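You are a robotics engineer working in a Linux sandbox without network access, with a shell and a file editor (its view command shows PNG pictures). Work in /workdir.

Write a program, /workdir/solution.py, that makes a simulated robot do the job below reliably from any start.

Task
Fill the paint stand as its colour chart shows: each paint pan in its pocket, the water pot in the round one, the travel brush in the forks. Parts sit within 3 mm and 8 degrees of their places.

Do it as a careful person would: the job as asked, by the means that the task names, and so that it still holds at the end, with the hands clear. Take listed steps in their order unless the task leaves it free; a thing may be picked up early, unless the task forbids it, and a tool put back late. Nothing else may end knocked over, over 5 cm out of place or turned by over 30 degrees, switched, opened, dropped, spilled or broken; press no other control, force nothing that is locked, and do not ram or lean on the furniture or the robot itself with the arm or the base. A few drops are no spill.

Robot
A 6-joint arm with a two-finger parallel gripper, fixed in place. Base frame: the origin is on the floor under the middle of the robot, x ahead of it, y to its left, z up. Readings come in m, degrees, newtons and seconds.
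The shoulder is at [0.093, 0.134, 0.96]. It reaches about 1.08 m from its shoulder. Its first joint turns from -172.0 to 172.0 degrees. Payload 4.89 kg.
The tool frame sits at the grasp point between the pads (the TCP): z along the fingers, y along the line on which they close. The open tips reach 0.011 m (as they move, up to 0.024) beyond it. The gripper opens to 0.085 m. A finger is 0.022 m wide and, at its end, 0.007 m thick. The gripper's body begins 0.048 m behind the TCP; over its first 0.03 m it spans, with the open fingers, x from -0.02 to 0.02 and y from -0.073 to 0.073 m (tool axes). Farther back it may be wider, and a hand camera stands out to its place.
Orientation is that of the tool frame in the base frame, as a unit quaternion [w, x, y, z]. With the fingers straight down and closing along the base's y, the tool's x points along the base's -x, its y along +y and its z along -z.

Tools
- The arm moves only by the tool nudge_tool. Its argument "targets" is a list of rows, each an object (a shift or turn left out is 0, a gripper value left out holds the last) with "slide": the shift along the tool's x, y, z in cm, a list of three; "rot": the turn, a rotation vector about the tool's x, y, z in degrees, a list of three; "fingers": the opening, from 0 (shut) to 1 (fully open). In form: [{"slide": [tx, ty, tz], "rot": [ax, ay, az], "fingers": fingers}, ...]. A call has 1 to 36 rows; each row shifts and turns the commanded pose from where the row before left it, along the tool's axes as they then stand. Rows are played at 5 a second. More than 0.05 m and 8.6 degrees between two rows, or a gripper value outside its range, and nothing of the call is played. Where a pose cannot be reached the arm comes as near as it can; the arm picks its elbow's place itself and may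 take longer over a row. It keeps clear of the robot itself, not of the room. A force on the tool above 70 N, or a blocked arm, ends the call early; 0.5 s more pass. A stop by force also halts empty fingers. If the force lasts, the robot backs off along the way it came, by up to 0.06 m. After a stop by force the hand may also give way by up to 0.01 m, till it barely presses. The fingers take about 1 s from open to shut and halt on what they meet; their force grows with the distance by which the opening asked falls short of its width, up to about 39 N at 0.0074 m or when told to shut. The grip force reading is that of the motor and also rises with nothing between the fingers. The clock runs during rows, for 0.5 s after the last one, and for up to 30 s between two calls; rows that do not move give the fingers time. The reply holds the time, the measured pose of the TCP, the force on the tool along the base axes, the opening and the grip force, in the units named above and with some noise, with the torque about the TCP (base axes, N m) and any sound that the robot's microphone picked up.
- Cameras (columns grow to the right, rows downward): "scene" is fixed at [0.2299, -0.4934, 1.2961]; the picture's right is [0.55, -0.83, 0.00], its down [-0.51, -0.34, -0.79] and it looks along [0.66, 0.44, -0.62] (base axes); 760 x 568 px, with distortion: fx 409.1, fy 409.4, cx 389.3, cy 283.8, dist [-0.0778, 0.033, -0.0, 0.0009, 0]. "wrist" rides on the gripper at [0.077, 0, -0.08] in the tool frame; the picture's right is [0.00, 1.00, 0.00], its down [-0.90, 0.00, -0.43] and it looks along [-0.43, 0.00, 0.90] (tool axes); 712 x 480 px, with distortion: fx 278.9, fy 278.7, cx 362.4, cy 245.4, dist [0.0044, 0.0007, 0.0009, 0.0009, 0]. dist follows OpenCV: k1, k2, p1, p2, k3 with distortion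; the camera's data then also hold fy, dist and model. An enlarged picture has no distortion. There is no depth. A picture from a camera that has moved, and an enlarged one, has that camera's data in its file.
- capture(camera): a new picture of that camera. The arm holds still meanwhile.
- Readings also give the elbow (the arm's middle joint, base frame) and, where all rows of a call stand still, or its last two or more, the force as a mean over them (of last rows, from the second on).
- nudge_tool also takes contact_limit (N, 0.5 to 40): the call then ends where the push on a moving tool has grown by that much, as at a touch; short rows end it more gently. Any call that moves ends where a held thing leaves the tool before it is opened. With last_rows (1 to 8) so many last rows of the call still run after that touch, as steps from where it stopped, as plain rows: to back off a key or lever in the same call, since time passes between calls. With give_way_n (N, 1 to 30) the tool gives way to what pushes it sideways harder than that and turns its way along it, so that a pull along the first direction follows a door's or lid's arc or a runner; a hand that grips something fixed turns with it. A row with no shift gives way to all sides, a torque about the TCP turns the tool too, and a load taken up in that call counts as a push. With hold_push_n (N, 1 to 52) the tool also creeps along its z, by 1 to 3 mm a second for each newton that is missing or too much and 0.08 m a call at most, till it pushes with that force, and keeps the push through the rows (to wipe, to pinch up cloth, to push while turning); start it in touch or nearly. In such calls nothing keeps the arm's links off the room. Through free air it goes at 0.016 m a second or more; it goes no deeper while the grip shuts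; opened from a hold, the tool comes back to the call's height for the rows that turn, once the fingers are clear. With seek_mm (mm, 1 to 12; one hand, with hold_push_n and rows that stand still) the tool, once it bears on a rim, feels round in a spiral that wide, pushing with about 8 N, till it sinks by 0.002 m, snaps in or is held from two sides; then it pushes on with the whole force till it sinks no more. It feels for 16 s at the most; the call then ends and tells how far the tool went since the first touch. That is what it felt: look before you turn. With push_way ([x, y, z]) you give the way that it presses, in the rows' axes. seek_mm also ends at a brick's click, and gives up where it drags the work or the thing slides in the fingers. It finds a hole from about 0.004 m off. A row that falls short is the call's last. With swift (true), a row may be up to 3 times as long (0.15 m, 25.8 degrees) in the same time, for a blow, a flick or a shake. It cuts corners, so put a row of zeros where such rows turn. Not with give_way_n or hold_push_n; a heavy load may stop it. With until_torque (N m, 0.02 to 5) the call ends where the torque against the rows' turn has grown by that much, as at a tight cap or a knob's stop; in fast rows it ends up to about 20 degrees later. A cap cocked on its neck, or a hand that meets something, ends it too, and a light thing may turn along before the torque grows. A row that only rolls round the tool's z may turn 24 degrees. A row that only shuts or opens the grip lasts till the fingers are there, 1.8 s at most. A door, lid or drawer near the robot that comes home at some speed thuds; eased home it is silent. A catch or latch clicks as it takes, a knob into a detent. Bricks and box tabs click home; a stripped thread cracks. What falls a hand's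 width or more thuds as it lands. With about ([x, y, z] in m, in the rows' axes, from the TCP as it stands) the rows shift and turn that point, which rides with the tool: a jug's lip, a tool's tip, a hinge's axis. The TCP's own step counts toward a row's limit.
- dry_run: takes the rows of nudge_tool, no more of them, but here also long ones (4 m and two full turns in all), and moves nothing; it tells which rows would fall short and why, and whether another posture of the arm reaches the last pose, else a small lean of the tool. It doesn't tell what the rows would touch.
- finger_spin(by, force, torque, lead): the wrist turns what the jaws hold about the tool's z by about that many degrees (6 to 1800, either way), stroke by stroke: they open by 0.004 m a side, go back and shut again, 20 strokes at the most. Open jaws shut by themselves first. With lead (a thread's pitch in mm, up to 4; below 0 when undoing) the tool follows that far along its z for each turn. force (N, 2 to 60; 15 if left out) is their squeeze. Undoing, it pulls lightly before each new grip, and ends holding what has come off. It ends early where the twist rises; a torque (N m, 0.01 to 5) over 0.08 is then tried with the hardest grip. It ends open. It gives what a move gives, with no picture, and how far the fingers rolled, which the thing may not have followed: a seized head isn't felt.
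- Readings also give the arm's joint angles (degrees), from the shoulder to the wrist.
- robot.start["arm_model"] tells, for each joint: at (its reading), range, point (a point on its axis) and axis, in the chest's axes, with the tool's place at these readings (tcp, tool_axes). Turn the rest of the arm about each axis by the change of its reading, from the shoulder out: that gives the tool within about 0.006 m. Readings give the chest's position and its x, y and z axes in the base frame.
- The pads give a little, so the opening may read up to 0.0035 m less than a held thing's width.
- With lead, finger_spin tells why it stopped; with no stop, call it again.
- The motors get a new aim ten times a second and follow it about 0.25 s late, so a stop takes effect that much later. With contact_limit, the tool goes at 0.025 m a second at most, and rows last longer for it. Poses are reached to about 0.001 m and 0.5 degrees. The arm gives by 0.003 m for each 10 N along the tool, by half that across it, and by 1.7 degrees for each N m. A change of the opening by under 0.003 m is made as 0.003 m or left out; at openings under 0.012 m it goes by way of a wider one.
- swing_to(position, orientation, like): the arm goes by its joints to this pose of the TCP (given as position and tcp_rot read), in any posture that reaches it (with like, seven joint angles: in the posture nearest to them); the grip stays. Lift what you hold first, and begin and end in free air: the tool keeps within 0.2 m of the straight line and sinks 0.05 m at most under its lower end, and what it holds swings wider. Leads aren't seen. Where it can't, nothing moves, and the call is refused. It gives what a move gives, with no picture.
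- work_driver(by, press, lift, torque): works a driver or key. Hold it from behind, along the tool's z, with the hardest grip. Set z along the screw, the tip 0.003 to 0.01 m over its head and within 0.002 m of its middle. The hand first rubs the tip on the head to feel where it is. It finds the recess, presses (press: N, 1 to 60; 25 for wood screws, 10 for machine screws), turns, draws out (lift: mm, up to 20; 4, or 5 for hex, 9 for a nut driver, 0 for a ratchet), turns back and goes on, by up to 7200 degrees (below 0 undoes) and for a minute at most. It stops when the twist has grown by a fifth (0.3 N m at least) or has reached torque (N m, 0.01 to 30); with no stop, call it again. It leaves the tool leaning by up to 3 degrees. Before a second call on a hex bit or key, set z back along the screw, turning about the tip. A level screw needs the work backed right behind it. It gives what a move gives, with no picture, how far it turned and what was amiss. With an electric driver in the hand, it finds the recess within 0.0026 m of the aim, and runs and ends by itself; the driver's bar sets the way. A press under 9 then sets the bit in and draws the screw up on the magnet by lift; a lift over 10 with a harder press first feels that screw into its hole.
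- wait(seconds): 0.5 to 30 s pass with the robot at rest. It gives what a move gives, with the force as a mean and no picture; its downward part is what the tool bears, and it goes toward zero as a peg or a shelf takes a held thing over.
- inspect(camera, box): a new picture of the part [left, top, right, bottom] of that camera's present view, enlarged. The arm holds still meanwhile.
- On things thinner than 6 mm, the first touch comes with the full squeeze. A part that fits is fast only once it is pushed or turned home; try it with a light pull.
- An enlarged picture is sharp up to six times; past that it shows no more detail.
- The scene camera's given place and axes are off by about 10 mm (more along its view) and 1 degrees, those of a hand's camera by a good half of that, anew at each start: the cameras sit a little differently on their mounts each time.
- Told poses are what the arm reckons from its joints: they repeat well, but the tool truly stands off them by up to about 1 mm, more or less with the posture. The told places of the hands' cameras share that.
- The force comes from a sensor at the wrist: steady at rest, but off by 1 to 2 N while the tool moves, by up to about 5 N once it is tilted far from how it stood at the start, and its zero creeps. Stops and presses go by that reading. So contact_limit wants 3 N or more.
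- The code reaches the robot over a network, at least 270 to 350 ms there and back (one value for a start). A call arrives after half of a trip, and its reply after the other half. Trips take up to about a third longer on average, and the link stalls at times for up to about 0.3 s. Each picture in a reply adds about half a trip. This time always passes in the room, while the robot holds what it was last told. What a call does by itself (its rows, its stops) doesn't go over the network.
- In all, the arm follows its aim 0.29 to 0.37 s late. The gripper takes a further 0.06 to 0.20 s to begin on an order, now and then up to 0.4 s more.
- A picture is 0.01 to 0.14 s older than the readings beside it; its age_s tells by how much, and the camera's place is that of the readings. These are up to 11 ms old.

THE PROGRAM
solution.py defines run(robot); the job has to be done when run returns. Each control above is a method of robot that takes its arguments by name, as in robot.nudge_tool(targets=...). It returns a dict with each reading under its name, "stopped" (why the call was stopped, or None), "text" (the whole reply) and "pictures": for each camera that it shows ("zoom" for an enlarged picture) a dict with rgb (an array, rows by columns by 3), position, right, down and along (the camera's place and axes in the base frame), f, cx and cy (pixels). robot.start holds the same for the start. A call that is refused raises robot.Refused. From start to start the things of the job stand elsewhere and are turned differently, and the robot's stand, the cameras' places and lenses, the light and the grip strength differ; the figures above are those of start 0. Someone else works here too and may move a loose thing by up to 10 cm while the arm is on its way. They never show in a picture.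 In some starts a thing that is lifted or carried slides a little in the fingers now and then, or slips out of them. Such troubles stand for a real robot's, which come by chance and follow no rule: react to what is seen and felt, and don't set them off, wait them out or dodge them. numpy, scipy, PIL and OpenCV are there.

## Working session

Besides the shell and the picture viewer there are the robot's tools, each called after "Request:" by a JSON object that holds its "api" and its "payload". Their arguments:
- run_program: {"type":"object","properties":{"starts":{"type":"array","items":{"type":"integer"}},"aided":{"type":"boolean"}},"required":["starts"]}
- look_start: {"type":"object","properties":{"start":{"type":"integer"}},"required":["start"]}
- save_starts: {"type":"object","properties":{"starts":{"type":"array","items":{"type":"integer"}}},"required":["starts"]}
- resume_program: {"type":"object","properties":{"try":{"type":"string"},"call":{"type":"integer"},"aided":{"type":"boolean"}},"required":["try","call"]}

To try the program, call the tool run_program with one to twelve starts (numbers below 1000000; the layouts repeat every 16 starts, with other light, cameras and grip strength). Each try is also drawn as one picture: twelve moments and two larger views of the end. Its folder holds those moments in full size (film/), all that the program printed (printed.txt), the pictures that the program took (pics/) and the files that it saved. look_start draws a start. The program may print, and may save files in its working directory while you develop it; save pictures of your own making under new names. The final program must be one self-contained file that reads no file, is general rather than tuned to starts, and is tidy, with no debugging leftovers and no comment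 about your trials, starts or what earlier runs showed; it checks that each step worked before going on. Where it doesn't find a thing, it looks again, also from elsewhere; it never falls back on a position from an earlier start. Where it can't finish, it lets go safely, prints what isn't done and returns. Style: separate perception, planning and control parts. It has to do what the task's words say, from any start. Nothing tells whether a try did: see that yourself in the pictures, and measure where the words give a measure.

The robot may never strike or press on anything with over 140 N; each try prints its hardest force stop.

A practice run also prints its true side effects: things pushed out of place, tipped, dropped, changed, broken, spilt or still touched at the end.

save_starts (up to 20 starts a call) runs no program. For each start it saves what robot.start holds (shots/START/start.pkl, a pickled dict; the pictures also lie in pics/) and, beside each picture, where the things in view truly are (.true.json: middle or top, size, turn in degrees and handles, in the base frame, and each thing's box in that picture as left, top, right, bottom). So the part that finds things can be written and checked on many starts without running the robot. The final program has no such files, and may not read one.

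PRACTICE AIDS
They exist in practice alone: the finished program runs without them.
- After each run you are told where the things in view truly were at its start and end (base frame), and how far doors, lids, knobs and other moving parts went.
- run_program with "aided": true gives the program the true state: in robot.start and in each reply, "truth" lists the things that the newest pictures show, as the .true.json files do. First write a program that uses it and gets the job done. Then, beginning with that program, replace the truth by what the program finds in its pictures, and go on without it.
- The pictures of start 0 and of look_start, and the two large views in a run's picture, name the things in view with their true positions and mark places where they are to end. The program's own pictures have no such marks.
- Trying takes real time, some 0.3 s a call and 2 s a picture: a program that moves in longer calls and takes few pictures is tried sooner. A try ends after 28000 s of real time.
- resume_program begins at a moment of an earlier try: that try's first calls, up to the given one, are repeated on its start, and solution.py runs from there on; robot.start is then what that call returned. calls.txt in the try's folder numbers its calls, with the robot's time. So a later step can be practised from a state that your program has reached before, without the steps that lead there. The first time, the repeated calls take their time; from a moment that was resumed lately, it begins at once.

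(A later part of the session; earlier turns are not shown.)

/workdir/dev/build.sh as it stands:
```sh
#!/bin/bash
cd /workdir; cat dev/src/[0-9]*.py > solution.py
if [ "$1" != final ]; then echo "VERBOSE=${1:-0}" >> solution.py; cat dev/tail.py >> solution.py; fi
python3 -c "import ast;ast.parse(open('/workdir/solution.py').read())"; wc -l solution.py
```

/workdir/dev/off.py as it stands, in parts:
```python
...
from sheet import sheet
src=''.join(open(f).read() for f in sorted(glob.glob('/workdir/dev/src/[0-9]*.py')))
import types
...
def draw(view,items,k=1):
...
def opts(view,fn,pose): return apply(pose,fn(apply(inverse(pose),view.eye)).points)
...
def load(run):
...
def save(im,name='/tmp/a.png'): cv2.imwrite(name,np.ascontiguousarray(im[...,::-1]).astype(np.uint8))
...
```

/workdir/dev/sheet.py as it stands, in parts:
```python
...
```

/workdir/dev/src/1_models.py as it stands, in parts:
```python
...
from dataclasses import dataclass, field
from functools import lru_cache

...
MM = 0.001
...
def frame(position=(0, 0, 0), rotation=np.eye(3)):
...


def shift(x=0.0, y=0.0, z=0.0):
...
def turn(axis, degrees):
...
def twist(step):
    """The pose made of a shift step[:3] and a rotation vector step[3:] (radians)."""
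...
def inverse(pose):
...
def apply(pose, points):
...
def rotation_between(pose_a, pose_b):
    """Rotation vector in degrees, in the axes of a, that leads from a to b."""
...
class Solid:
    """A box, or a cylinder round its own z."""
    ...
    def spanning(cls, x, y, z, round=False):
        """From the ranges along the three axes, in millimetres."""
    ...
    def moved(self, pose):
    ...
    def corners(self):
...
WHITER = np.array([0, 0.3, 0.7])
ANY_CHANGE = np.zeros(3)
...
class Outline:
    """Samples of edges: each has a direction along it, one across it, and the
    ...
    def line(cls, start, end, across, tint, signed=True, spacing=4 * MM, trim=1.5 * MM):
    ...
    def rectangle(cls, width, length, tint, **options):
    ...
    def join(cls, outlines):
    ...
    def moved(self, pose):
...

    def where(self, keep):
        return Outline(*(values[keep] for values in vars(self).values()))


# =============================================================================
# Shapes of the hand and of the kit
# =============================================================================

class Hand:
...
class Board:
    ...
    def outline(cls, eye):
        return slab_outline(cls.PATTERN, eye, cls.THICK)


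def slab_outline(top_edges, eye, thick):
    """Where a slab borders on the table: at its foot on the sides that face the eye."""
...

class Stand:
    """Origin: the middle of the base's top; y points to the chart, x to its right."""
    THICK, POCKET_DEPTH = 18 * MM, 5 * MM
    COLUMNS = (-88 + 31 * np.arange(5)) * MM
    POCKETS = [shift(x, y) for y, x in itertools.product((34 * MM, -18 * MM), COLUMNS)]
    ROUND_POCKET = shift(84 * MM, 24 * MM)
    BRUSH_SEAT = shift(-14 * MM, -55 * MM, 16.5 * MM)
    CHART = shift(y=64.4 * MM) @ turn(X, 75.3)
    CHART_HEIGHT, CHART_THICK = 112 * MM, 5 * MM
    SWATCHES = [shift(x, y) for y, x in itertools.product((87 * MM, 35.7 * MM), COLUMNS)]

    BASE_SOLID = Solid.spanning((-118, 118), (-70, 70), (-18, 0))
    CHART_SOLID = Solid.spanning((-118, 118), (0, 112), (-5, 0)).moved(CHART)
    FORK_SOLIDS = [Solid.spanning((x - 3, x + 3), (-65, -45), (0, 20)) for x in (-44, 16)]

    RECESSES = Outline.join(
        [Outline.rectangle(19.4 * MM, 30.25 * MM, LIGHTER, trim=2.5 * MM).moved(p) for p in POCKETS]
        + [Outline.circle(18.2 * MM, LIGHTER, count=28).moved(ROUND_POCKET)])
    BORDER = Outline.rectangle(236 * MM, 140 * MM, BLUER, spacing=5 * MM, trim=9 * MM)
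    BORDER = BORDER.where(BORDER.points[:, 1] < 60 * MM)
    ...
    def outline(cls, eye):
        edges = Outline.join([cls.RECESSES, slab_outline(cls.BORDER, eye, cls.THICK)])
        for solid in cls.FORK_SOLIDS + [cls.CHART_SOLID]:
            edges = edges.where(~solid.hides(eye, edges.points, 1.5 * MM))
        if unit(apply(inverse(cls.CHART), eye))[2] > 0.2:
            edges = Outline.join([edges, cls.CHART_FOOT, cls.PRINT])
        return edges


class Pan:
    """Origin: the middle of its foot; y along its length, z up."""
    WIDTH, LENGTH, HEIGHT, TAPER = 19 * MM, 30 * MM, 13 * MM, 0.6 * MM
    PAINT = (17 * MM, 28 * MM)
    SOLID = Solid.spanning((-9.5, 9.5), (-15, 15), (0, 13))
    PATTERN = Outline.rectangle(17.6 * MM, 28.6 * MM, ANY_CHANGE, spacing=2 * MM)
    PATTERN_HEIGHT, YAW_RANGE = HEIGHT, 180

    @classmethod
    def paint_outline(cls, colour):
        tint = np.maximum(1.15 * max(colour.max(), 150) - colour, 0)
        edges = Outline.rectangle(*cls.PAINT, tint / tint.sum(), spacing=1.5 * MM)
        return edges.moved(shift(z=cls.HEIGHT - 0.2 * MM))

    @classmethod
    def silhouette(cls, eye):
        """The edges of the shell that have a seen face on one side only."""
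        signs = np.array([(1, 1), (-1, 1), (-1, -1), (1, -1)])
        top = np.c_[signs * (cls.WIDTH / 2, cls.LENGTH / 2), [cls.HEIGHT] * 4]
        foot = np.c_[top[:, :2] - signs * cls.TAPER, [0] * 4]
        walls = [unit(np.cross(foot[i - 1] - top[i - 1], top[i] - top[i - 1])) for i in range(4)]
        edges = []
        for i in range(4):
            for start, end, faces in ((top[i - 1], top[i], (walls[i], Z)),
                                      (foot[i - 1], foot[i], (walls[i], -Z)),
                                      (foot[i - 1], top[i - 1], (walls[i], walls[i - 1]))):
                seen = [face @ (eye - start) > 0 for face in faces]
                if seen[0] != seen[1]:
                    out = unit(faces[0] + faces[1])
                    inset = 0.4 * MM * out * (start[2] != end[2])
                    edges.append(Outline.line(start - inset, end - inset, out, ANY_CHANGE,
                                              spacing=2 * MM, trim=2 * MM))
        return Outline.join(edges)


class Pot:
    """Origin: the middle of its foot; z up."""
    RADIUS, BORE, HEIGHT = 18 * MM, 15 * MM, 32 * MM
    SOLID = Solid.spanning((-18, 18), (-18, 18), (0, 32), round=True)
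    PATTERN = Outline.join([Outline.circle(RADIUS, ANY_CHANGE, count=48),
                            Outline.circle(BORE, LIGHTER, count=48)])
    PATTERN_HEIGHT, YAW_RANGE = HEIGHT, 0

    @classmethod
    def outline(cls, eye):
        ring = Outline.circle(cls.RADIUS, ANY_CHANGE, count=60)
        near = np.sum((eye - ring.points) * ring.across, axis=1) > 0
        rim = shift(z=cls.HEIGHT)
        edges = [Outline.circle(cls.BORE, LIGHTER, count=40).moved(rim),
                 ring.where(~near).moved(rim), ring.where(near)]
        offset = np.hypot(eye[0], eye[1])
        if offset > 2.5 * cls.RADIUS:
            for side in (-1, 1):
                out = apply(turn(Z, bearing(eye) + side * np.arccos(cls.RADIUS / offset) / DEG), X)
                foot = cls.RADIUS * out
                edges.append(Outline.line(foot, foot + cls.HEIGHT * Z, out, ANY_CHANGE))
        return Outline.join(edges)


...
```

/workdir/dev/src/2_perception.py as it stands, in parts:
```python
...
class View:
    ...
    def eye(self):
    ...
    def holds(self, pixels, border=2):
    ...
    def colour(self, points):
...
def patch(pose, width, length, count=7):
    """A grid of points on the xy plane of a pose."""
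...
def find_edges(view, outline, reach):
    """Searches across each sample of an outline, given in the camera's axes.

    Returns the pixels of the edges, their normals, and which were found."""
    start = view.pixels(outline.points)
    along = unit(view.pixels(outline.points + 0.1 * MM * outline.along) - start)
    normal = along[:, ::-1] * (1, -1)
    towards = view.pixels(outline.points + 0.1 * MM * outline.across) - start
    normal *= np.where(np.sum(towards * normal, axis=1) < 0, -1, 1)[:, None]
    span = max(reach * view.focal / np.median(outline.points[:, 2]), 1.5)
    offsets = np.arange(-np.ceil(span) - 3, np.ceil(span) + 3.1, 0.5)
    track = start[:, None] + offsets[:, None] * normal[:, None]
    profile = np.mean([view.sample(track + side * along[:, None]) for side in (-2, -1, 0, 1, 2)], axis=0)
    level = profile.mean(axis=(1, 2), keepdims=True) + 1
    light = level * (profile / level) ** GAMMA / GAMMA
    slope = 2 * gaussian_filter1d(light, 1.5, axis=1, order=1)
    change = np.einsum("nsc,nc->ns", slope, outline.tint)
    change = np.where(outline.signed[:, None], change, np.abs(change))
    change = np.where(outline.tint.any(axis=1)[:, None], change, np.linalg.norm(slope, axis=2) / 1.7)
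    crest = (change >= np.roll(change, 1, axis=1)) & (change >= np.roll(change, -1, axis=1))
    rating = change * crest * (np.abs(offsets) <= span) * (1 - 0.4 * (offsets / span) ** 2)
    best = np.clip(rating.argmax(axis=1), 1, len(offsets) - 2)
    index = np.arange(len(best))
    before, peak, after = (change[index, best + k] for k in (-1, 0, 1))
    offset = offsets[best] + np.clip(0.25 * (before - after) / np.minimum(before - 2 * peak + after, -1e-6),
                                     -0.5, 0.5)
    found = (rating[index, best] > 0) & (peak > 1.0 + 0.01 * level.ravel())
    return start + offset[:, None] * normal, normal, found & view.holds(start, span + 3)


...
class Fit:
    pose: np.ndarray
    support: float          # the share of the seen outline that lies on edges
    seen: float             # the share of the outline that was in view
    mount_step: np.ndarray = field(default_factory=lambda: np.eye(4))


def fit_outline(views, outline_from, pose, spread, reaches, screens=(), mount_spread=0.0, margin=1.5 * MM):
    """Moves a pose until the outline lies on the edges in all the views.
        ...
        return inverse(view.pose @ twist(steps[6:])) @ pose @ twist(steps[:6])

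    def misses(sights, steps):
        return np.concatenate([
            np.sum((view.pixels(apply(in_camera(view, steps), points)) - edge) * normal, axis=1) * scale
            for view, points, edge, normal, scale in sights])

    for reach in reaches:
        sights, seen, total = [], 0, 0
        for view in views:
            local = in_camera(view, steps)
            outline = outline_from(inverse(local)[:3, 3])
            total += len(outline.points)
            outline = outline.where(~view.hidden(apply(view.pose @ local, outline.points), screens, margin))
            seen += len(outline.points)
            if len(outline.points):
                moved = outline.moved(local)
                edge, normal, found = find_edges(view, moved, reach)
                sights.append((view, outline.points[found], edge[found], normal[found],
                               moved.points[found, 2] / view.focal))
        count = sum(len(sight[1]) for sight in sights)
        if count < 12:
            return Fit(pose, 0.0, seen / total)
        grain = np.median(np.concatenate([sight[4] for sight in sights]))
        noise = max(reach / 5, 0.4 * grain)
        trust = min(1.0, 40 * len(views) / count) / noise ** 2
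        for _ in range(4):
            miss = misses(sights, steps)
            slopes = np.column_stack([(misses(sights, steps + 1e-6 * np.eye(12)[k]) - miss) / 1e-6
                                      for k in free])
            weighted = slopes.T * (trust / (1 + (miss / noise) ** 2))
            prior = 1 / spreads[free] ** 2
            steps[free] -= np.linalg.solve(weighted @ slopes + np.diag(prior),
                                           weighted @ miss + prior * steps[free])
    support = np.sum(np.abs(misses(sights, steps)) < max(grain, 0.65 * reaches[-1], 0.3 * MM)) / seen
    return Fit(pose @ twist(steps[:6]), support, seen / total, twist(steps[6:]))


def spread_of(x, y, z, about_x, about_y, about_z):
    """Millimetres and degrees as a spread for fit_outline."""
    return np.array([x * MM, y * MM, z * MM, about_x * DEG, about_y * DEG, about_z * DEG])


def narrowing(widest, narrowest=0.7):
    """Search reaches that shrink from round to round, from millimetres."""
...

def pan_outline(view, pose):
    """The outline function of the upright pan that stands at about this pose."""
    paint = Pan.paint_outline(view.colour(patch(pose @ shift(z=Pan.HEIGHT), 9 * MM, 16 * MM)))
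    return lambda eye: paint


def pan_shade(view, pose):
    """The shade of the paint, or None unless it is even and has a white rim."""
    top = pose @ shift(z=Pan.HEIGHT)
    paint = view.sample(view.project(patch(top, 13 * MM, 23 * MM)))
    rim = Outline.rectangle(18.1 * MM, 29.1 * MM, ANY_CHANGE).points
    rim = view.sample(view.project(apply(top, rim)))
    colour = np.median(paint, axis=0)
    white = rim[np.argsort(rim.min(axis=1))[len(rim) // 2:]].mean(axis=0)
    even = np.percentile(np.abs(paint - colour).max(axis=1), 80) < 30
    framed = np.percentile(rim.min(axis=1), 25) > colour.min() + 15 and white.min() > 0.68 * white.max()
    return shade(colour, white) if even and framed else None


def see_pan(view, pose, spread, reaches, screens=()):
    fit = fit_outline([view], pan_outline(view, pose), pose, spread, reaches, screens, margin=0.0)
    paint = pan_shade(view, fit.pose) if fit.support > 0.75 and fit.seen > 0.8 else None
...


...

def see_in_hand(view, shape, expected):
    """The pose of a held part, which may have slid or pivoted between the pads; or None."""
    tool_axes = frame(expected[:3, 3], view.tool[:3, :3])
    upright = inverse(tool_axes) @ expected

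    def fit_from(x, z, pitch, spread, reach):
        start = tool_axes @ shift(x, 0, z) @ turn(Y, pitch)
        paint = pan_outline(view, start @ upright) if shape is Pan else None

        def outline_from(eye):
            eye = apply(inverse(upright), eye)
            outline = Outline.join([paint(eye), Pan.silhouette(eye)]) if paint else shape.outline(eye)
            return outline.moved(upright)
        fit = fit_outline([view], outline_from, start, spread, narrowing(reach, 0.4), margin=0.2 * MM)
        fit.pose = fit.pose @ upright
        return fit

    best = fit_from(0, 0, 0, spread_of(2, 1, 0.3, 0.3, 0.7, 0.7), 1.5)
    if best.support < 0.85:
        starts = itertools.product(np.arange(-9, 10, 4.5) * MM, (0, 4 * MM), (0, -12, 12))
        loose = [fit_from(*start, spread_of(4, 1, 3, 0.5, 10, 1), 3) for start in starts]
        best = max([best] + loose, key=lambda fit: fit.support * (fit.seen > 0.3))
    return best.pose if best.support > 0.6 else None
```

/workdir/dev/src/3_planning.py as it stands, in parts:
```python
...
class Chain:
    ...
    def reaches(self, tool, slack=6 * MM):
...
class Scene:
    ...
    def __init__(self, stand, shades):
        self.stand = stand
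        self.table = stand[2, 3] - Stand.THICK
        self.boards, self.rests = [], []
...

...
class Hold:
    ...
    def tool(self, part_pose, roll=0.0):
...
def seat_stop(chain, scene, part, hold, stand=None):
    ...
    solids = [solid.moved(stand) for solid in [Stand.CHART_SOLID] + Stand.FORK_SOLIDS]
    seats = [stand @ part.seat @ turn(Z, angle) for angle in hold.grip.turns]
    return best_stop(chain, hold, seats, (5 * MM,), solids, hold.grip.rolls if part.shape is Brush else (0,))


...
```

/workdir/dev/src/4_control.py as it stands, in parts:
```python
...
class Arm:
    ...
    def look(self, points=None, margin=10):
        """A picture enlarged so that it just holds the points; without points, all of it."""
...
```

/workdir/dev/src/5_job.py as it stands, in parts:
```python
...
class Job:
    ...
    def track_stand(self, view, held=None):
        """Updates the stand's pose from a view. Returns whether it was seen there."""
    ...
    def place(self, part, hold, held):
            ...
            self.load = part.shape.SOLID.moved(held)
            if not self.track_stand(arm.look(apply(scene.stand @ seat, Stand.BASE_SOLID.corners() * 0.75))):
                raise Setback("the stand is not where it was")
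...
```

```bash
cd /workdir; python3 - <<'E'
import re
def sub(p,a,b):
    s=open(p).read();assert s.count(a)==1,(p,a,s.count(a));open(p,'w').write(s.replace(a,b))
def between(p,a,b,new):
    s=open(p).read();i=s.index(a);j=s.index(b,i) if b else len(s);open(p,'w').write(s[:i]+new+s[j:])
M='dev/src/1_models.py';P='dev/src/2_perception.py';L='dev/src/3_planning.py';J='dev/src/5_job.py'
sub(M,"""    def where(self, keep):
        return Outline(*(values[keep] for values in vars(self).values()))
""","""    def where(self, keep):
        return Outline(*(values[keep] for values in vars(self).values()))

    def lowered(self, eye, near, far):
        \"\"\"Moved down by one amount where its outer side faces the eye, by another elsewhere.\"\"\"
        facing = np.sum((eye - self.points) * self.across, axis=1) > 0
        return Outline.join([self.where(facing).moved(shift(z=-near)), self.where(~facing).moved(shift(z=-far))])
""")
between(M,"        return slab_outline(cls.PATTERN","class Stand:","        return cls.PATTERN.lowered(eye, cls.THICK, 0)\n\n\n")
sub(M,"slab_outline(cls.BORDER, eye, cls.THICK)","cls.BORDER.lowered(eye, cls.THICK, 0)")
sub(M,"THICK, POCKET_DEPTH = 18 * MM","THICK, POCKET_DEPTH = 19 * MM")
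sub(M,"(-70, 70), (-18, 0))","(-70, 70), (-19, 0))")
between(M,"class Pan:","class Pot:",'''class Pan:
    """Origin: the middle of its foot; y along its length, z up."""
    WIDTH, LENGTH, HEIGHT = 19 * MM, 30 * MM, 13 * MM
    SOLID = Solid.spanning((-9.5, 9.5), (-15, 15), (0, 13))
    PATTERN = Outline.rectangle(17.6 * MM, 28.6 * MM, ANY_CHANGE, spacing=2 * MM)
    PATTERN_HEIGHT, YAW_RANGE = HEIGHT, 180

    END_WALL = Outline.join(
        [Outline.line(np.array([-6.5, 14.15, 0]) * MM, np.array([6.5, 14.15, 0]) * MM, Y, -WHITER,
                      spacing=0.8 * MM, trim=0)]
        + [Outline.line(np.array([side * 9.0, 13.0, 1.5]) * MM, np.array([side * 9.5, 13.7, 11.5]) * MM,
                        side * X, -WHITER, spacing=1.2 * MM, trim=0) for side in (-1, 1)])

    @classmethod
    def paint_outline(cls, colour, eye):
        """The paint lies a little below the rim, which hides its near edges."""
        tint = np.maximum(1.15 * max(colour.max(), 150) - colour, 0)
        edges = Outline.rectangle(17 * MM, 28.1 * MM, tint / tint.sum(), spacing=1.5 * MM, trim=2 * MM)
        return edges.moved(shift(z=cls.HEIGHT)).lowered(eye, 0.3 * MM, 0.8 * MM)

    @classmethod
    def held_outline(cls, colour, eye):
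        """What shows between the pads: the paint, and the end wall that faces the eye."""
        return Outline.join([cls.paint_outline(colour, eye), cls.END_WALL.moved(turn(Z, 180 * (eye[1] < 0)))])


''')
sub(P,"""    Returns the pixels of the edges, their normals, and which were found.\"\"\"""","""    Returns the pixels of the edges, their normals, and their strengths (0 where none was found).\"\"\"""")
sub(P,"""    return start + offset[:, None] * normal, normal, found & view.holds(start, span + 3)""",
"""    return start + offset[:, None] * normal, normal, peak * (found & view.holds(start, span + 3))""")
sub(P,"""    mount_step: np.ndarray = field""","""    contrast: float = 0.0   # like support, but faint edges count for less
    mount_step: np.ndarray = field""")
sub(P,"""        sights, seen, total = [], 0, 0
""","""        sights, strengths, seen, total = [], [], 0, 0
""")
sub(P,"""                edge, normal, found = find_edges(view, moved, reach)
""","""                edge, normal, strength = find_edges(view, moved, reach)
                found = strength > 0
                strengths.extend(strength[found])
""")
sub(P,"""        count = sum(len(sight[1]) for sight in sights)
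        if count < 12:
            return Fit(pose, 0.0, seen / total)""","""        count = len(strengths)
        if count < 12:
            return Fit(pose, 0.0, 0.0)""")
between(P,"    support = np.sum(np.abs(misses","def spread_of",'''    on_edge = np.abs(misses(sights, steps)) < max(grain, 0.65 * reaches[-1], 0.3 * MM)
    contrast = np.sum(on_edge * np.array(strengths) / np.add(strengths, 6))
    return Fit(pose @ twist(steps[:6]), on_edge.sum() / seen, seen / total, contrast / seen, twist(steps[6:]))


''')
between(P,"def pan_outline","def pan_shade",'''def paint_colour(view, pose):
    return view.colour(patch(pose @ shift(z=Pan.HEIGHT), 9 * MM, 16 * MM))


''')
sub(P,"fit_outline([view], pan_outline(view, pose), pose, spread, reaches, screens, margin=0.0)","fit_outline([view], partial(Pan.paint_outline, paint_colour(view, pose)), pose, spread, reaches,\n                      screens, margin=0.0)")
sub(M,"import lru_cache","import lru_cache, partial")
between(P,"def see_in_hand",None,'''def see_in_hand(view, shape, expected):
    """The pose of a held part, which may have slid or pivoted between the pads; or None."""
    tool_axes = frame(expected[:3, 3], view.tool[:3, :3])
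    upright = inverse(tool_axes) @ expected

    def fit_from(x, z, pitch, spread, reach):
        start = tool_axes @ shift(x, 0, z) @ turn(Y, pitch)
        outline = partial(Pan.held_outline, paint_colour(view, start @ upright)) if shape is Pan else shape.outline
        fit = fit_outline([view], lambda eye: outline(apply(inverse(upright), eye)).moved(upright), start,
                          spread, narrowing(reach, 0.5), margin=0.0)
        fit.pose = fit.pose @ upright
        return fit

    best = fit_from(0, 0, 0, spread_of(2, 1, 0.6, 0.3, 1, 0.7), 2)
    if best.support < 0.88:
        starts = itertools.product(np.arange(-9, 10, 3) * MM, (0, 4 * MM), (0, -10, 10))
        loose = [fit_from(*start, spread_of(4, 1, 3, 0.5, 10, 1), 3) for start in starts]
        rival = max(loose, key=lambda fit: fit.contrast * (fit.seen > 0.3))
        best = rival if rival.contrast > best.contrast + 0.04 else best
    return best.pose if best.support > 0.6 else None
''')
sub(L,"self.table = stand[2, 3] - Stand.THICK","self.table = Stand.BASE_SOLID.moved(stand).corners()[:, 2].min()")
sub(L,"""    seats = [stand @ part.seat @ turn(Z, angle) for angle in hold.grip.turns]
""","""    seats = [part.seat @ turn(Z, angle) for angle in hold.grip.turns]
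    seats = [stand @ seat for seat in seats if hold.tool(seat)[1, 0] < 0.2]     # camera off the chart's side
""")
sub(J,"""            if not self.track_stand(arm.look(apply(scene.stand @ seat, Stand.BASE_SOLID.corners() * 0.75))):""",
"""            window = Stand.BASE_SOLID.corners() * (1.3 if part.shape is Brush else 0.75)
            if not self.track_stand(arm.look(apply(scene.stand @ seat, window))):""")
E
dev/build.sh 0; cd dev; cat > t6.py <<'E'
from off import *
import re
for run in ['008','009_start5','009_start6','009_start4']:
    L,view,scene=load(run);print(run)
    txt=open(glob.glob(f'/workdir/runs/{run}*')[0]+'/log.txt').read();prev=None
    for m in re.finditer(r'v(\d+) in hand \[(.*?)\] \[(.*?)\]\n(?:.*stand step.*\n|.*nudge_tool.*\n)*\s+left (\S+)',txt):
        i=int(m[1]);_,sh,exp,old=L[i]['notes'][0];v=view(i);left=float(m[4])
        if prev is not None and i==prev[0]+2: exp=v.tool@prev[1]
        prev=(i,inverse(v.tool)@exp)
        exp=v.tool@inverse(v.tool)@exp@shift(z=-(2.2 if '5' in run else 1)*MM*(sh!='Brush'))
        t0=time.time();r=see_in_hand(v,getattr(S,sh),exp)
        if r is None: print(i,sh,None);continue
        ax=frame(exp[:3,3],v.tool[:3,:3]);d=inverse(ax)@r@inverse(exp)@ax
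        print(i,sh,np.round(d[:3,3]*1e3,2),np.round(rotation_between(np.eye(4),d),1),'left would be',round(left-(old[2,3]-r[2,3])*1e3,2),round(time.time()-t0,1))
E
python3 t6.py
```

```text
1477 solution.py
008
10 Pan [-0.98  0.08  0.06] [-0.  -0.1 -0.1] left would be -0.32 0.0
14 Pan [-1.17  0.1  -0.89] [-0.2 -2.6 -0.2] left would be 0.63 0.9
18 Pan [-0.66  0.02  0.1 ] [-0.  -0.1 -0.2] left would be 0.01 0.0
22 Pan [-0.76  0.01  0.29] [ 0.  -0.2 -0.3] left would be 0.01 0.0
26 Pan [-0.08 -0.03  0.1 ] [-0.1  0.2 -0.1] left would be -0.4 0.0
30 Pan [-0.33 -0.04  0.11] [-0.   0.4 -0.2] left would be -0.13 0.0
35 Pan [-0.74 -0.02  0.27] [-0.   0.2 -0.1] left would be -0.4 0.0
39 Pan [-0.75 -0.02  0.21] [-0.  -1.3 -0.2] left would be -0.46 0.0
43 Pan [-0.69 -0.04  0.26] [ 0.   0.5 -0.2] left would be -0.04 0.0
48 Pan [-0.94 -0.01  0.29] [-0.   0.3 -0.2] left would be 0.22 0.0
52 Pot [-1.06 -0.19  0.25] [ 0.2 -0.5  0. ] left would be -0.48 0.9
56 Brush [0.24 0.09 0.7 ] [ 0.   0.8 -0.1] left would be 0.9 1.0
009_start5
10 Pan [-0.89  0.13  0.72] [-0.   0.2  0. ] left would be -0.51 0.0
15 Pan [-0.92  0.06 -0.84] [ 0.  -0.9 -0.1] left would be 1.23 1.0
19 Pan [-0.74  0.02  0.52] [-0.   0.2 -0. ] left would be 3.85 0.0
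21 Pan [-0.62 -0.03  0.19] [ 0.  -0.2  0. ] left would be -0.12 0.0
25 Pan [-1.25 -0.03 -1.11] [ 0.  -0.8 -0.2] left would be 1.41 0.0
29 Pan [-0.86 -0.05 -1.17] [-0.  -0.8 -0.1] left would be 5.81 1.0
31 Pan [-0.94 -0.04 -0.99] [-0.  -0.7 -0.1] left would be 5.91 0.0
33 Pan [-1.17 -0.05 -0.36] [-0.  -0.2 -0. ] left would be 0.64 1.0
37 Pan [-1.04 -0.04 -0.35] [-0.1  0.  -0.1] left would be 0.53 0.0
41 Pan [-0.31 -0.13 -0.9 ] [ 0.1 -0.7 -0.1] left would be 1.75 0.0
43 Pan [-0.57 -0.09 -0.4 ] [-0.  -0.4 -0.2] left would be 1.03 0.0
47 Pan [-0.68 -0.07 -0.26] [-0.1 -0.  -0.1] left would be 0.58 0.0
51 Pan [-0.72 -0.13 -1.52] [ 0.1 -0.9 -0. ] left would be 2.02 0.0
55 Pan [-0.41 -0.12 -1.33] [ 0.1 -0.6  0. ] left would be 3.34 0.0
60 Pot [-0.32  0.05 -1.88] [-0.2 -0.4 -0. ] left would be -0.54 1.0
64 Brush [-0.01 -0.22  0.92] [0. 0. 0.] left would be 0.5 1.0
009_start6
14 Pan [-1.07 -0.17  1.24] [-0.  -1.   0.1] left would be 2.74 0.9
18 Pan [-1.09 -0.12  0.54] [ 0.  -1.6 -0.1] left would be 3.93 0.8
23 Pan [-1.17 -0.15  0.25] [ 0.  -0.9 -0.1] left would be 1.63 0.0
27 Pan [-0.85 -0.12  0.99] [-0.   0.4  0.1] left would be -0.05 0.0
31 Pan [-0.35 -0.12  0.54] [ 0.1  0.4 -0. ] left would be 5.86 0.0
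33 Pan [-0.33 -0.13  0.48] [ 0.1  0.4 -0. ] left would be -0.35 0.0
37 Pan [-0.68 -0.1   0.54] [-0.   0.3  0. ] left would be -0.59 0.0
41 Pan [-1.05 -0.09  0.75] [0.  0.4 0. ] left would be -0.38 0.0
45 Pan [-1.59 -0.07  0.9 ] [ 0.   0.4 -0. ] left would be -0.14 0.0
49 Pan [-1.41 -0.07  1.06] [ 0.  -0.1  0. ] left would be 0.43 0.0
58 Pan [-1.1  -0.11  1.15] [-0.  -0.1  0. ] left would be 0.6 0.0
60 Pan [-1.25 -0.12  1.63] [0.  0.4 0. ] left would be 2.53 0.0
62 Pan [-1.21 -0.11  1.57] [-0.   0.3  0. ] left would be 3.64 0.0
64 Pan [-0.92 -0.09  0.86] [ 0.  -0.1  0. ] left would be 1.12 0.0
68 Pot [-0.86 -0.01  0.83] [-0.3 -0.4 -0. ] left would be -0.34 0.0
009_start4
10 Pan [-1.08  0.21  0.33] [ 0.  -0.4 -0.3] left would be 5.01 0.0
12 Pan [-1.13  0.25  0.37] [ 0.  -0.4 -0.3] left would be 3.91 0.0
14 Pan [-1.18  0.27  0.39] [ 0.  -0.4 -0.3] left would be 0.35 0.0
```

```bash
cd /workdir/dev; cat > t6.py <<'E'
from off import *
import re
D=[]
for run in ['008','009_start5','009_start6','009_start4']:
    L,view,scene=load(run)
    txt=open(glob.glob(f'/workdir/runs/{run}*')[0]+'/log.txt').read();prev=None
    for m in re.finditer(r'v(\d+) in hand \[(.*?)\] \[(.*?)\]\n(?:.*stand step.*\n|.*nudge_tool.*\n)*\s+left (\S+)',txt):
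        i=int(m[1]);_,sh,exp,old=L[i]['notes'][0];v=view(i);left=float(m[4])
        if prev is not None and i==prev+2: prev=i;continue
        prev=i
        if sh=='Pan': D.append((run,i,v,exp@shift(z=-(2.2 if '5' in run else 1)*MM)))
def paint(colour,eye,keep):
    o=Pan.paint_outline(colour,eye);s=np.sign(eye[1])
    m=np.zeros(len(o.points),bool)
    if 'n' in keep:m|=o.across[:,1]*s>.9
    if 'f' in keep:m|=o.across[:,1]*s<-.9
    if 's' in keep:m|=np.abs(o.across[:,0])>.9
    return Outline.join([o.where(m),Pan.END_WALL.moved(turn(Z,180*(eye[1]<0)))])
for keep in ('n','ns','nsf'):
    print(keep);out={}
    for run,i,v,exp in D:
        ax=frame(exp[:3,3],v.tool[:3,:3]);up=inverse(ax)@exp;col=paint_colour(v,exp)
        f=fit_outline([v],lambda eye:paint(col,apply(inverse(up),eye),keep).moved(up),ax,spread_of(3,1,3,.3,3,.7),narrowing(2.5,.5),margin=-1*MM)
        d=inverse(ax)@f.pose
        out.setdefault(run,[]).append((d[2,3]*1e3,rotation_between(np.eye(4),d)[1],f.support))
    for r,a in out.items():
        a=np.array(a);print('  ',r[-3:],'z',a[:,0].round(1),'p',a[:,1].round(1),'s',a[:,2].min().round(2))
ims=[]
for run,i,v,exp in D:
    if (run[-1],i) in (('5',15),('5',51),('8',14),('6',14)):
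        r=see_in_hand(v,Pan,exp);im=draw(v,[(opts(v,partial(Pan.held_outline,paint_colour(v,r)),r),(255,0,255))],2)
        ims.append(im[80:880,400:1000])
save(np.hstack(ims))
E
python3 t6.py
```

```text
n
   008 z [-0.5 -0.7 -0.2 -0.  -1.  -0.5 -0.5 -0.3 -0.8 -0.5] p [-0.1 -2.2  0.  -0.1 -0.   0.4 -0.  -0.7  0.1  0.2] s 1.0
   rt5 z [-0.5 -0.1 -0.8 -0.5 -0.6 -0.6 -0.1 -0.6 -0.5 -0.4] p [-0.4 -0.3 -0.3 -0.2 -0.3  0.1 -0.2 -0.1 -0.3 -0.1] s 0.98
   rt6 z [ 1.7  1.1  0.9 -0.1 -0.5 -0.7 -0.5 -0.1  0.4  0.6] p [-0.2 -0.8 -0.3 -0.1 -0.1 -0.3 -0.3 -0.1 -0.3 -0.2] s 1.0
   rt4 z [0.2] p [-0.3] s 1.0
ns
   008 z [0.4 0.2 0.9 0.9 0.2 0.4 0.4 0.4 0.1 0.6] p [ 0.2 -1.9  0.4  0.2  0.3  0.6  0.2 -1.3  0.3  0.5] s 0.99
   rt5 z [ 0.7  1.2  0.6  0.9  0.9  0.4 -0.3 -0.6 -1.1 -1.2] p [ 0.   0.1  0.1  0.2  0.2  0.4 -0.3 -0.1 -0.5 -0.3] s 0.94
   rt6 z [2.9 2.3 2.1 1.  0.5 0.3 0.5 0.9 1.5 1.8] p [ 0.3 -0.4  0.2  0.3  0.3  0.1  0.1  0.3  0.1  0.2] s 1.0
   rt4 z [1.] p [-0.] s 0.98
nsf
   008 z [-1.2 -1.  -1.   0.1 -1.8 -1.5 -1.4 -0.9 -1.7 -0.4] p [-0.7 -2.5 -0.5 -0.3 -0.6 -0.2 -0.6 -2.  -0.5  0. ] s 0.89
   rt5 z [-1.5 -1.  -1.9 -1.3 -1.4 -2.  -1.4 -2.  -1.8 -1.8] p [-1.  -0.9 -1.  -0.8 -0.8 -0.7 -0.9 -0.8 -1.  -0.9] s 0.83
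   rt6 z [ 1.   0.4  0.6 -0.4 -1.2 -1.1 -0.8  0.6  1.   1.4] p [-1.  -1.6 -0.8 -0.8 -0.9 -0.7 -0.7  0.1 -0.2 -0.1] s 0.88
   rt4 z [0.5] p [-0.5] s 0.95
```

View /tmp/a.png

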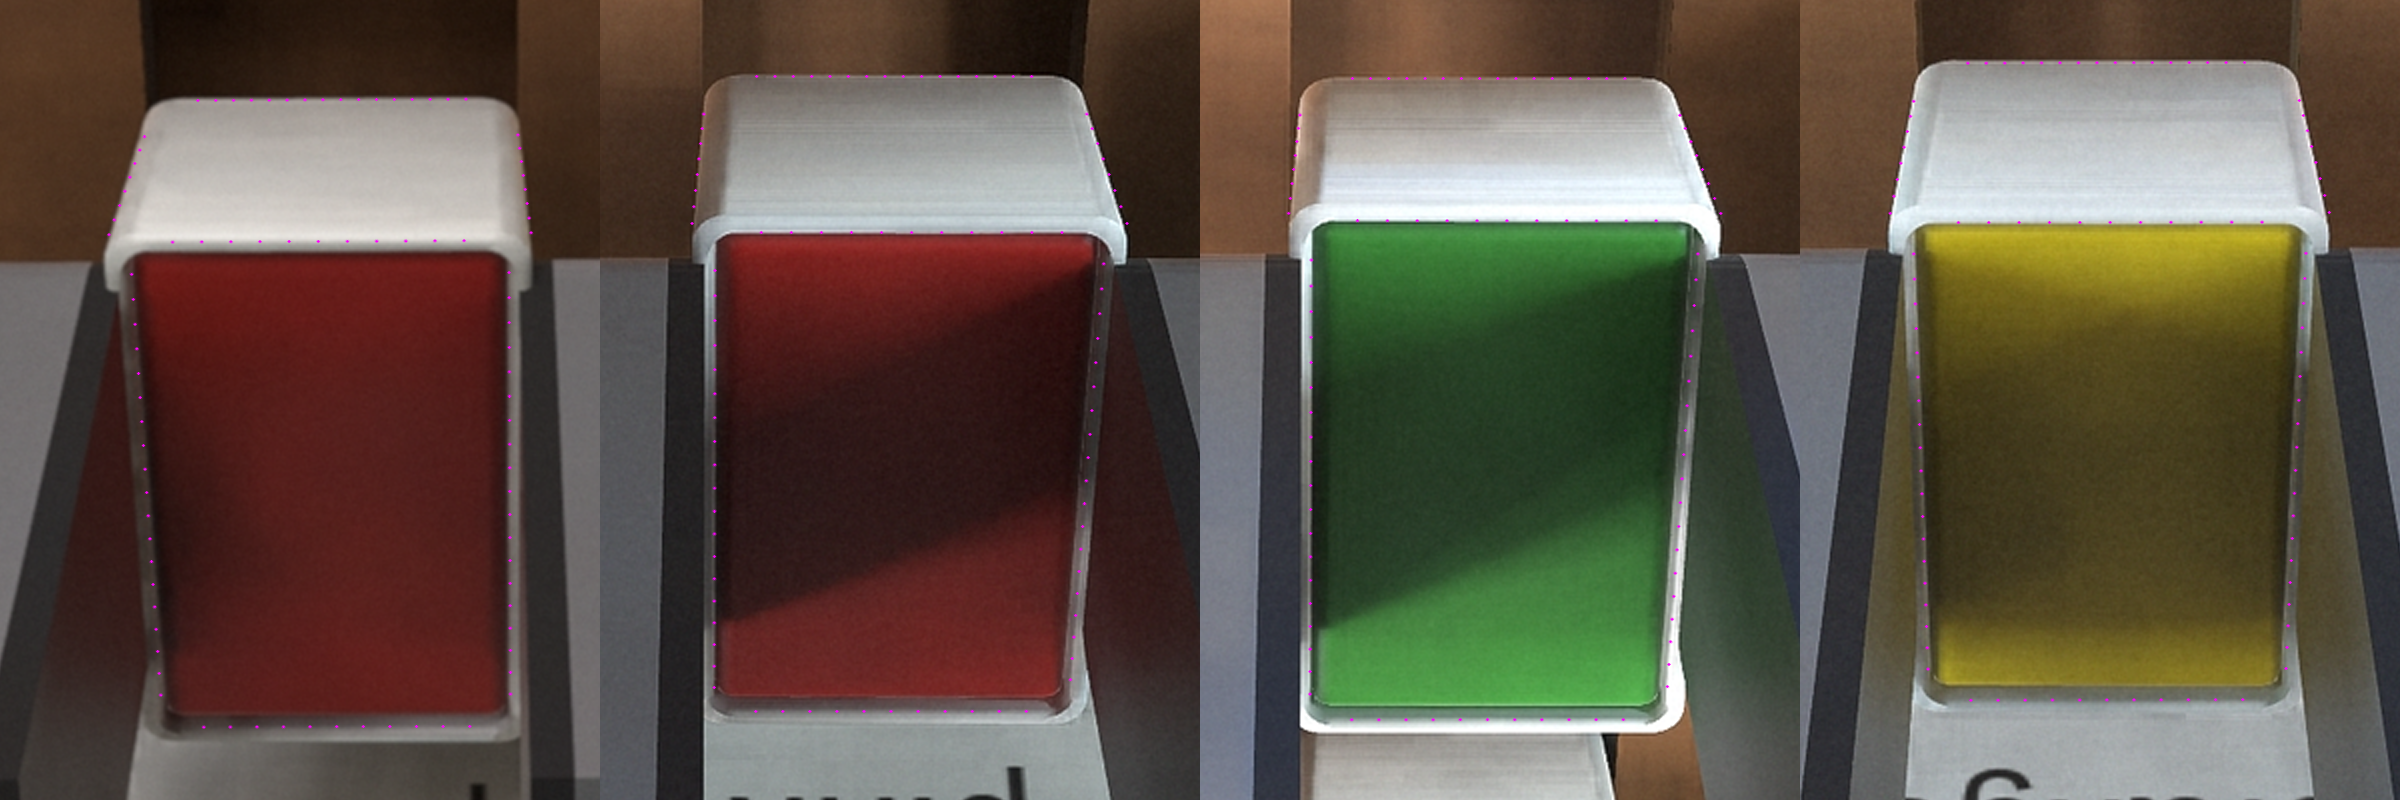

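```bash
cd /workdir; cat > dev/ed.py <<'E'
def sub(p,a,b):
    s=open(p).read();assert s.count(a)==1,(p,a,s.count(a));open(p,'w').write(s.replace(a,b))
def between(p,a,b,new):
    s=open(p).read();i=s.index(a);j=s.index(b,i) if b else len(s);open(p,'w').write(s[:i]+new+s[j:])
D='/workdir/dev/src/'
M,P,L,C,J=[D+n for n in('1_models.py','2_perception.py','3_planning.py','4_control.py','5_job.py')]
T='/workdir/dev/tail.py'
E
cd dev; python3 - <<'E'
from ed import *
sub(M,"side * 9.0, 13.0","side * 9.05, 13.0");sub(M,"side * 9.5, 13.7","side * 9.55, 13.7")
between(M,"    @classmethod\n    def held_outline","class Pot:",'''    @classmethod
    def held_outline(cls, colour, eye, near_end_only=False):
        """What shows between the pads: the paint, and the end wall that faces the eye."""
        paint = cls.paint_outline(colour, eye)
        if near_end_only:
            paint = paint.where(paint.across[:, 1] * eye[1] > 0)
        return Outline.join([paint, cls.END_WALL.moved(turn(Z, 180 * (eye[1] < 0)))])


''')
sub(P,"""    rating = change * crest * (np.abs(offsets) <= span) * (1 - 0.4 * (offsets / span) ** 2)
""","""    rating = change * crest * (np.abs(offsets) <= span) * (1 - 0.4 * (offsets / span) ** 2)
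    rating /= gaussian_filter1d(profile.mean(axis=2), 1.5, axis=1) + 5
""")
between(P,"def see_in_hand",None,'''def see_in_hand(view, shape, expected):
    """The pose of a held part, which may have slid or pivoted between the pads; or None."""
    upright = inverse(frame(expected[:3, 3], view.tool[:3, :3])) @ expected

    def fit_from(start, spread, reaches, **options):
        outline = shape.outline if shape is not Pan else partial(
            Pan.held_outline, paint_colour(view, start @ upright), **options)
        return fit_outline([view], lambda eye: outline(apply(inverse(upright), eye)).moved(upright), start,
                           spread, reaches, margin=0.0)

    as_taken = expected @ inverse(upright)
    best = fit_from(as_taken, spread_of(2, 1, 0.8, 0.3, 1, 0.7), narrowing(2, 0.8))
    if best.support < 0.88:
        slid = [as_taken @ shift(x, 0, z) @ turn(Y, pitch) for x, z, pitch
                in itertools.product(np.arange(-9, 10, 3) * MM, (0, 4 * MM), (0, -10, 10))]
        rival = max((fit_from(start, spread_of(4, 1, 3, 0.5, 10, 1), narrowing(3, 0.8)) for start in slid),
                    key=lambda fit: fit.contrast * (fit.seen > 0.3))
        best = rival if rival.contrast > best.contrast + 0.04 else best
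    if best.support < 0.6:
        return None
    if shape is Pan:
        fine = fit_from(best.pose, spread_of(2, 1, 1.5, 0.3, 2, 0.5), narrowing(1, 0.5), near_end_only=True)
        best = fine if fine.support > 0.85 else best
    return best.pose @ upright
''')
E
./build.sh 0; cat > t6.py <<'E'
from off import *
import re
for run in ['008','009_start5','009_start6','009_start4']:
    L,view,scene=load(run);print(run)
    txt=open(glob.glob(f'/workdir/runs/{run}*')[0]+'/log.txt').read();prev=None
    for m in re.finditer(r'v(\d+) in hand \[(.*?)\] \[(.*?)\]\n(?:.*stand step.*\n|.*nudge_tool.*\n)*\s+left (\S+)',txt):
        i=int(m[1]);_,sh,exp,old=L[i]['notes'][0];v=view(i);left=float(m[4])
        if prev is not None and i==prev+2: prev=i;continue
        prev=i
        exp=exp@shift(z=-(2.5 if '5' in run else 1)*MM*(sh!='Brush'))
        t0=time.time();r=see_in_hand(v,getattr(S,sh),exp)
        if r is None: print(i,sh,None);continue
        ax=frame(exp[:3,3],v.tool[:3,:3]);d=inverse(ax)@r@inverse(exp)@ax
        print(' ',i,sh,np.round(d[:3,3]*1e3,1),np.round(rotation_between(np.eye(4),d)[1],1),'left',round(left-(old[2,3]-r[2,3])*1e3,1),round(time.time()-t0,1),end=';')
    print()
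E
python3 t6.py
```

```text
1485 solution.py
008
  10 Pan [-0.9  0.   0.1] 0.1 left -0.3 0.0;  14 Pan [-1.1  0.  -0.2] -0.3 left -0.0 0.0;  18 Pan [-0.8 -0.1  0.4] 0.2 left -0.3 0.0;  22 Pan [-0.8 -0.1  0.6] 0.1 left -0.3 0.0;  26 Pan [ 0.2 -0.1 -0.4] 0.1 left 0.1 0.0;  30 Pan [-0.3 -0.1  0.1] 0.5 left -0.1 0.0;  35 Pan [-0.7 -0.1  0.1] 0.1 left -0.2 0.0;  39 Pan [-0.5 -0.1  0.1] 0.2 left -0.4 0.0;  43 Pan [-0.5 -0.1 -0.2] 0.2 left 0.4 0.0;  48 Pan [-0.9 -0.1  0.2] 0.4 left 0.3 0.0;  52 Pot [-1.1 -0.2  0.3] -0.5 left -0.5 0.0;  56 Brush [0. 0. 1.] 0.6 left 0.6 0.8;
009_start5
  10 Pan [-0.6  0.1 -0.4] -0.2 left 0.3 0.8;  15 Pan [-1.5  0.1  0.1] -0.1 left -0.0 0.0;  19 Pan [-0.4  0.  -0.5] -0.1 left 4.6 0.0;  25 Pan [-1.8  0.  -0.2] -0.0 left 0.2 0.0;  29 Pan [-1.4 -0.  -0.3] -0.0 left 4.6 0.0;  37 Pan [-1.1 -0.  -0.5] 0.2 left 0.4 0.8;  41 Pan [-0.9 -0.1  0.1] -0.0 left 0.4 0.0;  47 Pan [-0.8 -0.1 -0.3] 0.1 left 0.3 0.0;  51 Pan [-1.4 -0.1 -0.4] -0.2 left 0.6 0.8;  55 Pan [-1.1 -0.1 -0.1] 0.1 left 1.8 0.0;  60 Pot [-0.3  0.  -2.2] -0.4 left -0.6 0.0;  64 Brush [-0.1 -0.2  1. ] -0.0 left 0.4 0.0;
009_start6
  14 Pan [-1.4 -0.2  2.3] -0.0 left 1.7 0.0;  18 Pan [-1.5 -0.2  1.6] -0.7 left 2.9 0.0;  23 Pan [-1.7 -0.2  1.5] -0.1 left 0.5 0.0;  27 Pan [-0.7 -0.1  0.5] 0.1 left 0.4 0.0;  31 Pan [-0.1 -0.1  0.1] 0.1 left 6.3 0.0;  37 Pan [-0.4 -0.1 -0.1] -0.1 left 0.0 0.0;  41 Pan [-0.8 -0.1  0.1] -0.1 left 0.3 0.0;  45 Pan [-1.4 -0.1  0.5] 0.1 left 0.3 0.0;  49 Pan [-1.4 -0.   1. ] -0.1 left 0.5 0.0;  58 Pan [-1.1 -0.1  1.2] 0.0 left 0.5 0.0;  68 Pot [-0.9 -0.   0.9] -0.4 left -0.4 0.0;
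009_start4
  10 Pan [-1.3  0.2  0.7] -0.1 left 4.6 0.0;
```

```bash
cd /workdir
cat > dev/sum.sh <<'E'
#!/bin/bash
# short summary of the logs of one run
for d in /workdir/runs/$1*; do echo "== $(basename $d) $(grep -c '^placed' $d/log.txt) placed; left: $(grep '^   left' $d/log.txt | awk '{printf "%.1f ",$2}')"; grep -v '^   seat \|^placed\|^   left\|in hand\|stand step\|^  File\|^    \|^\[\|^calibrated' $d/log.txt | cut -c1-${2:-220}; done
E
chmod +x dev/sum.sh
```

```text
(no output)
```

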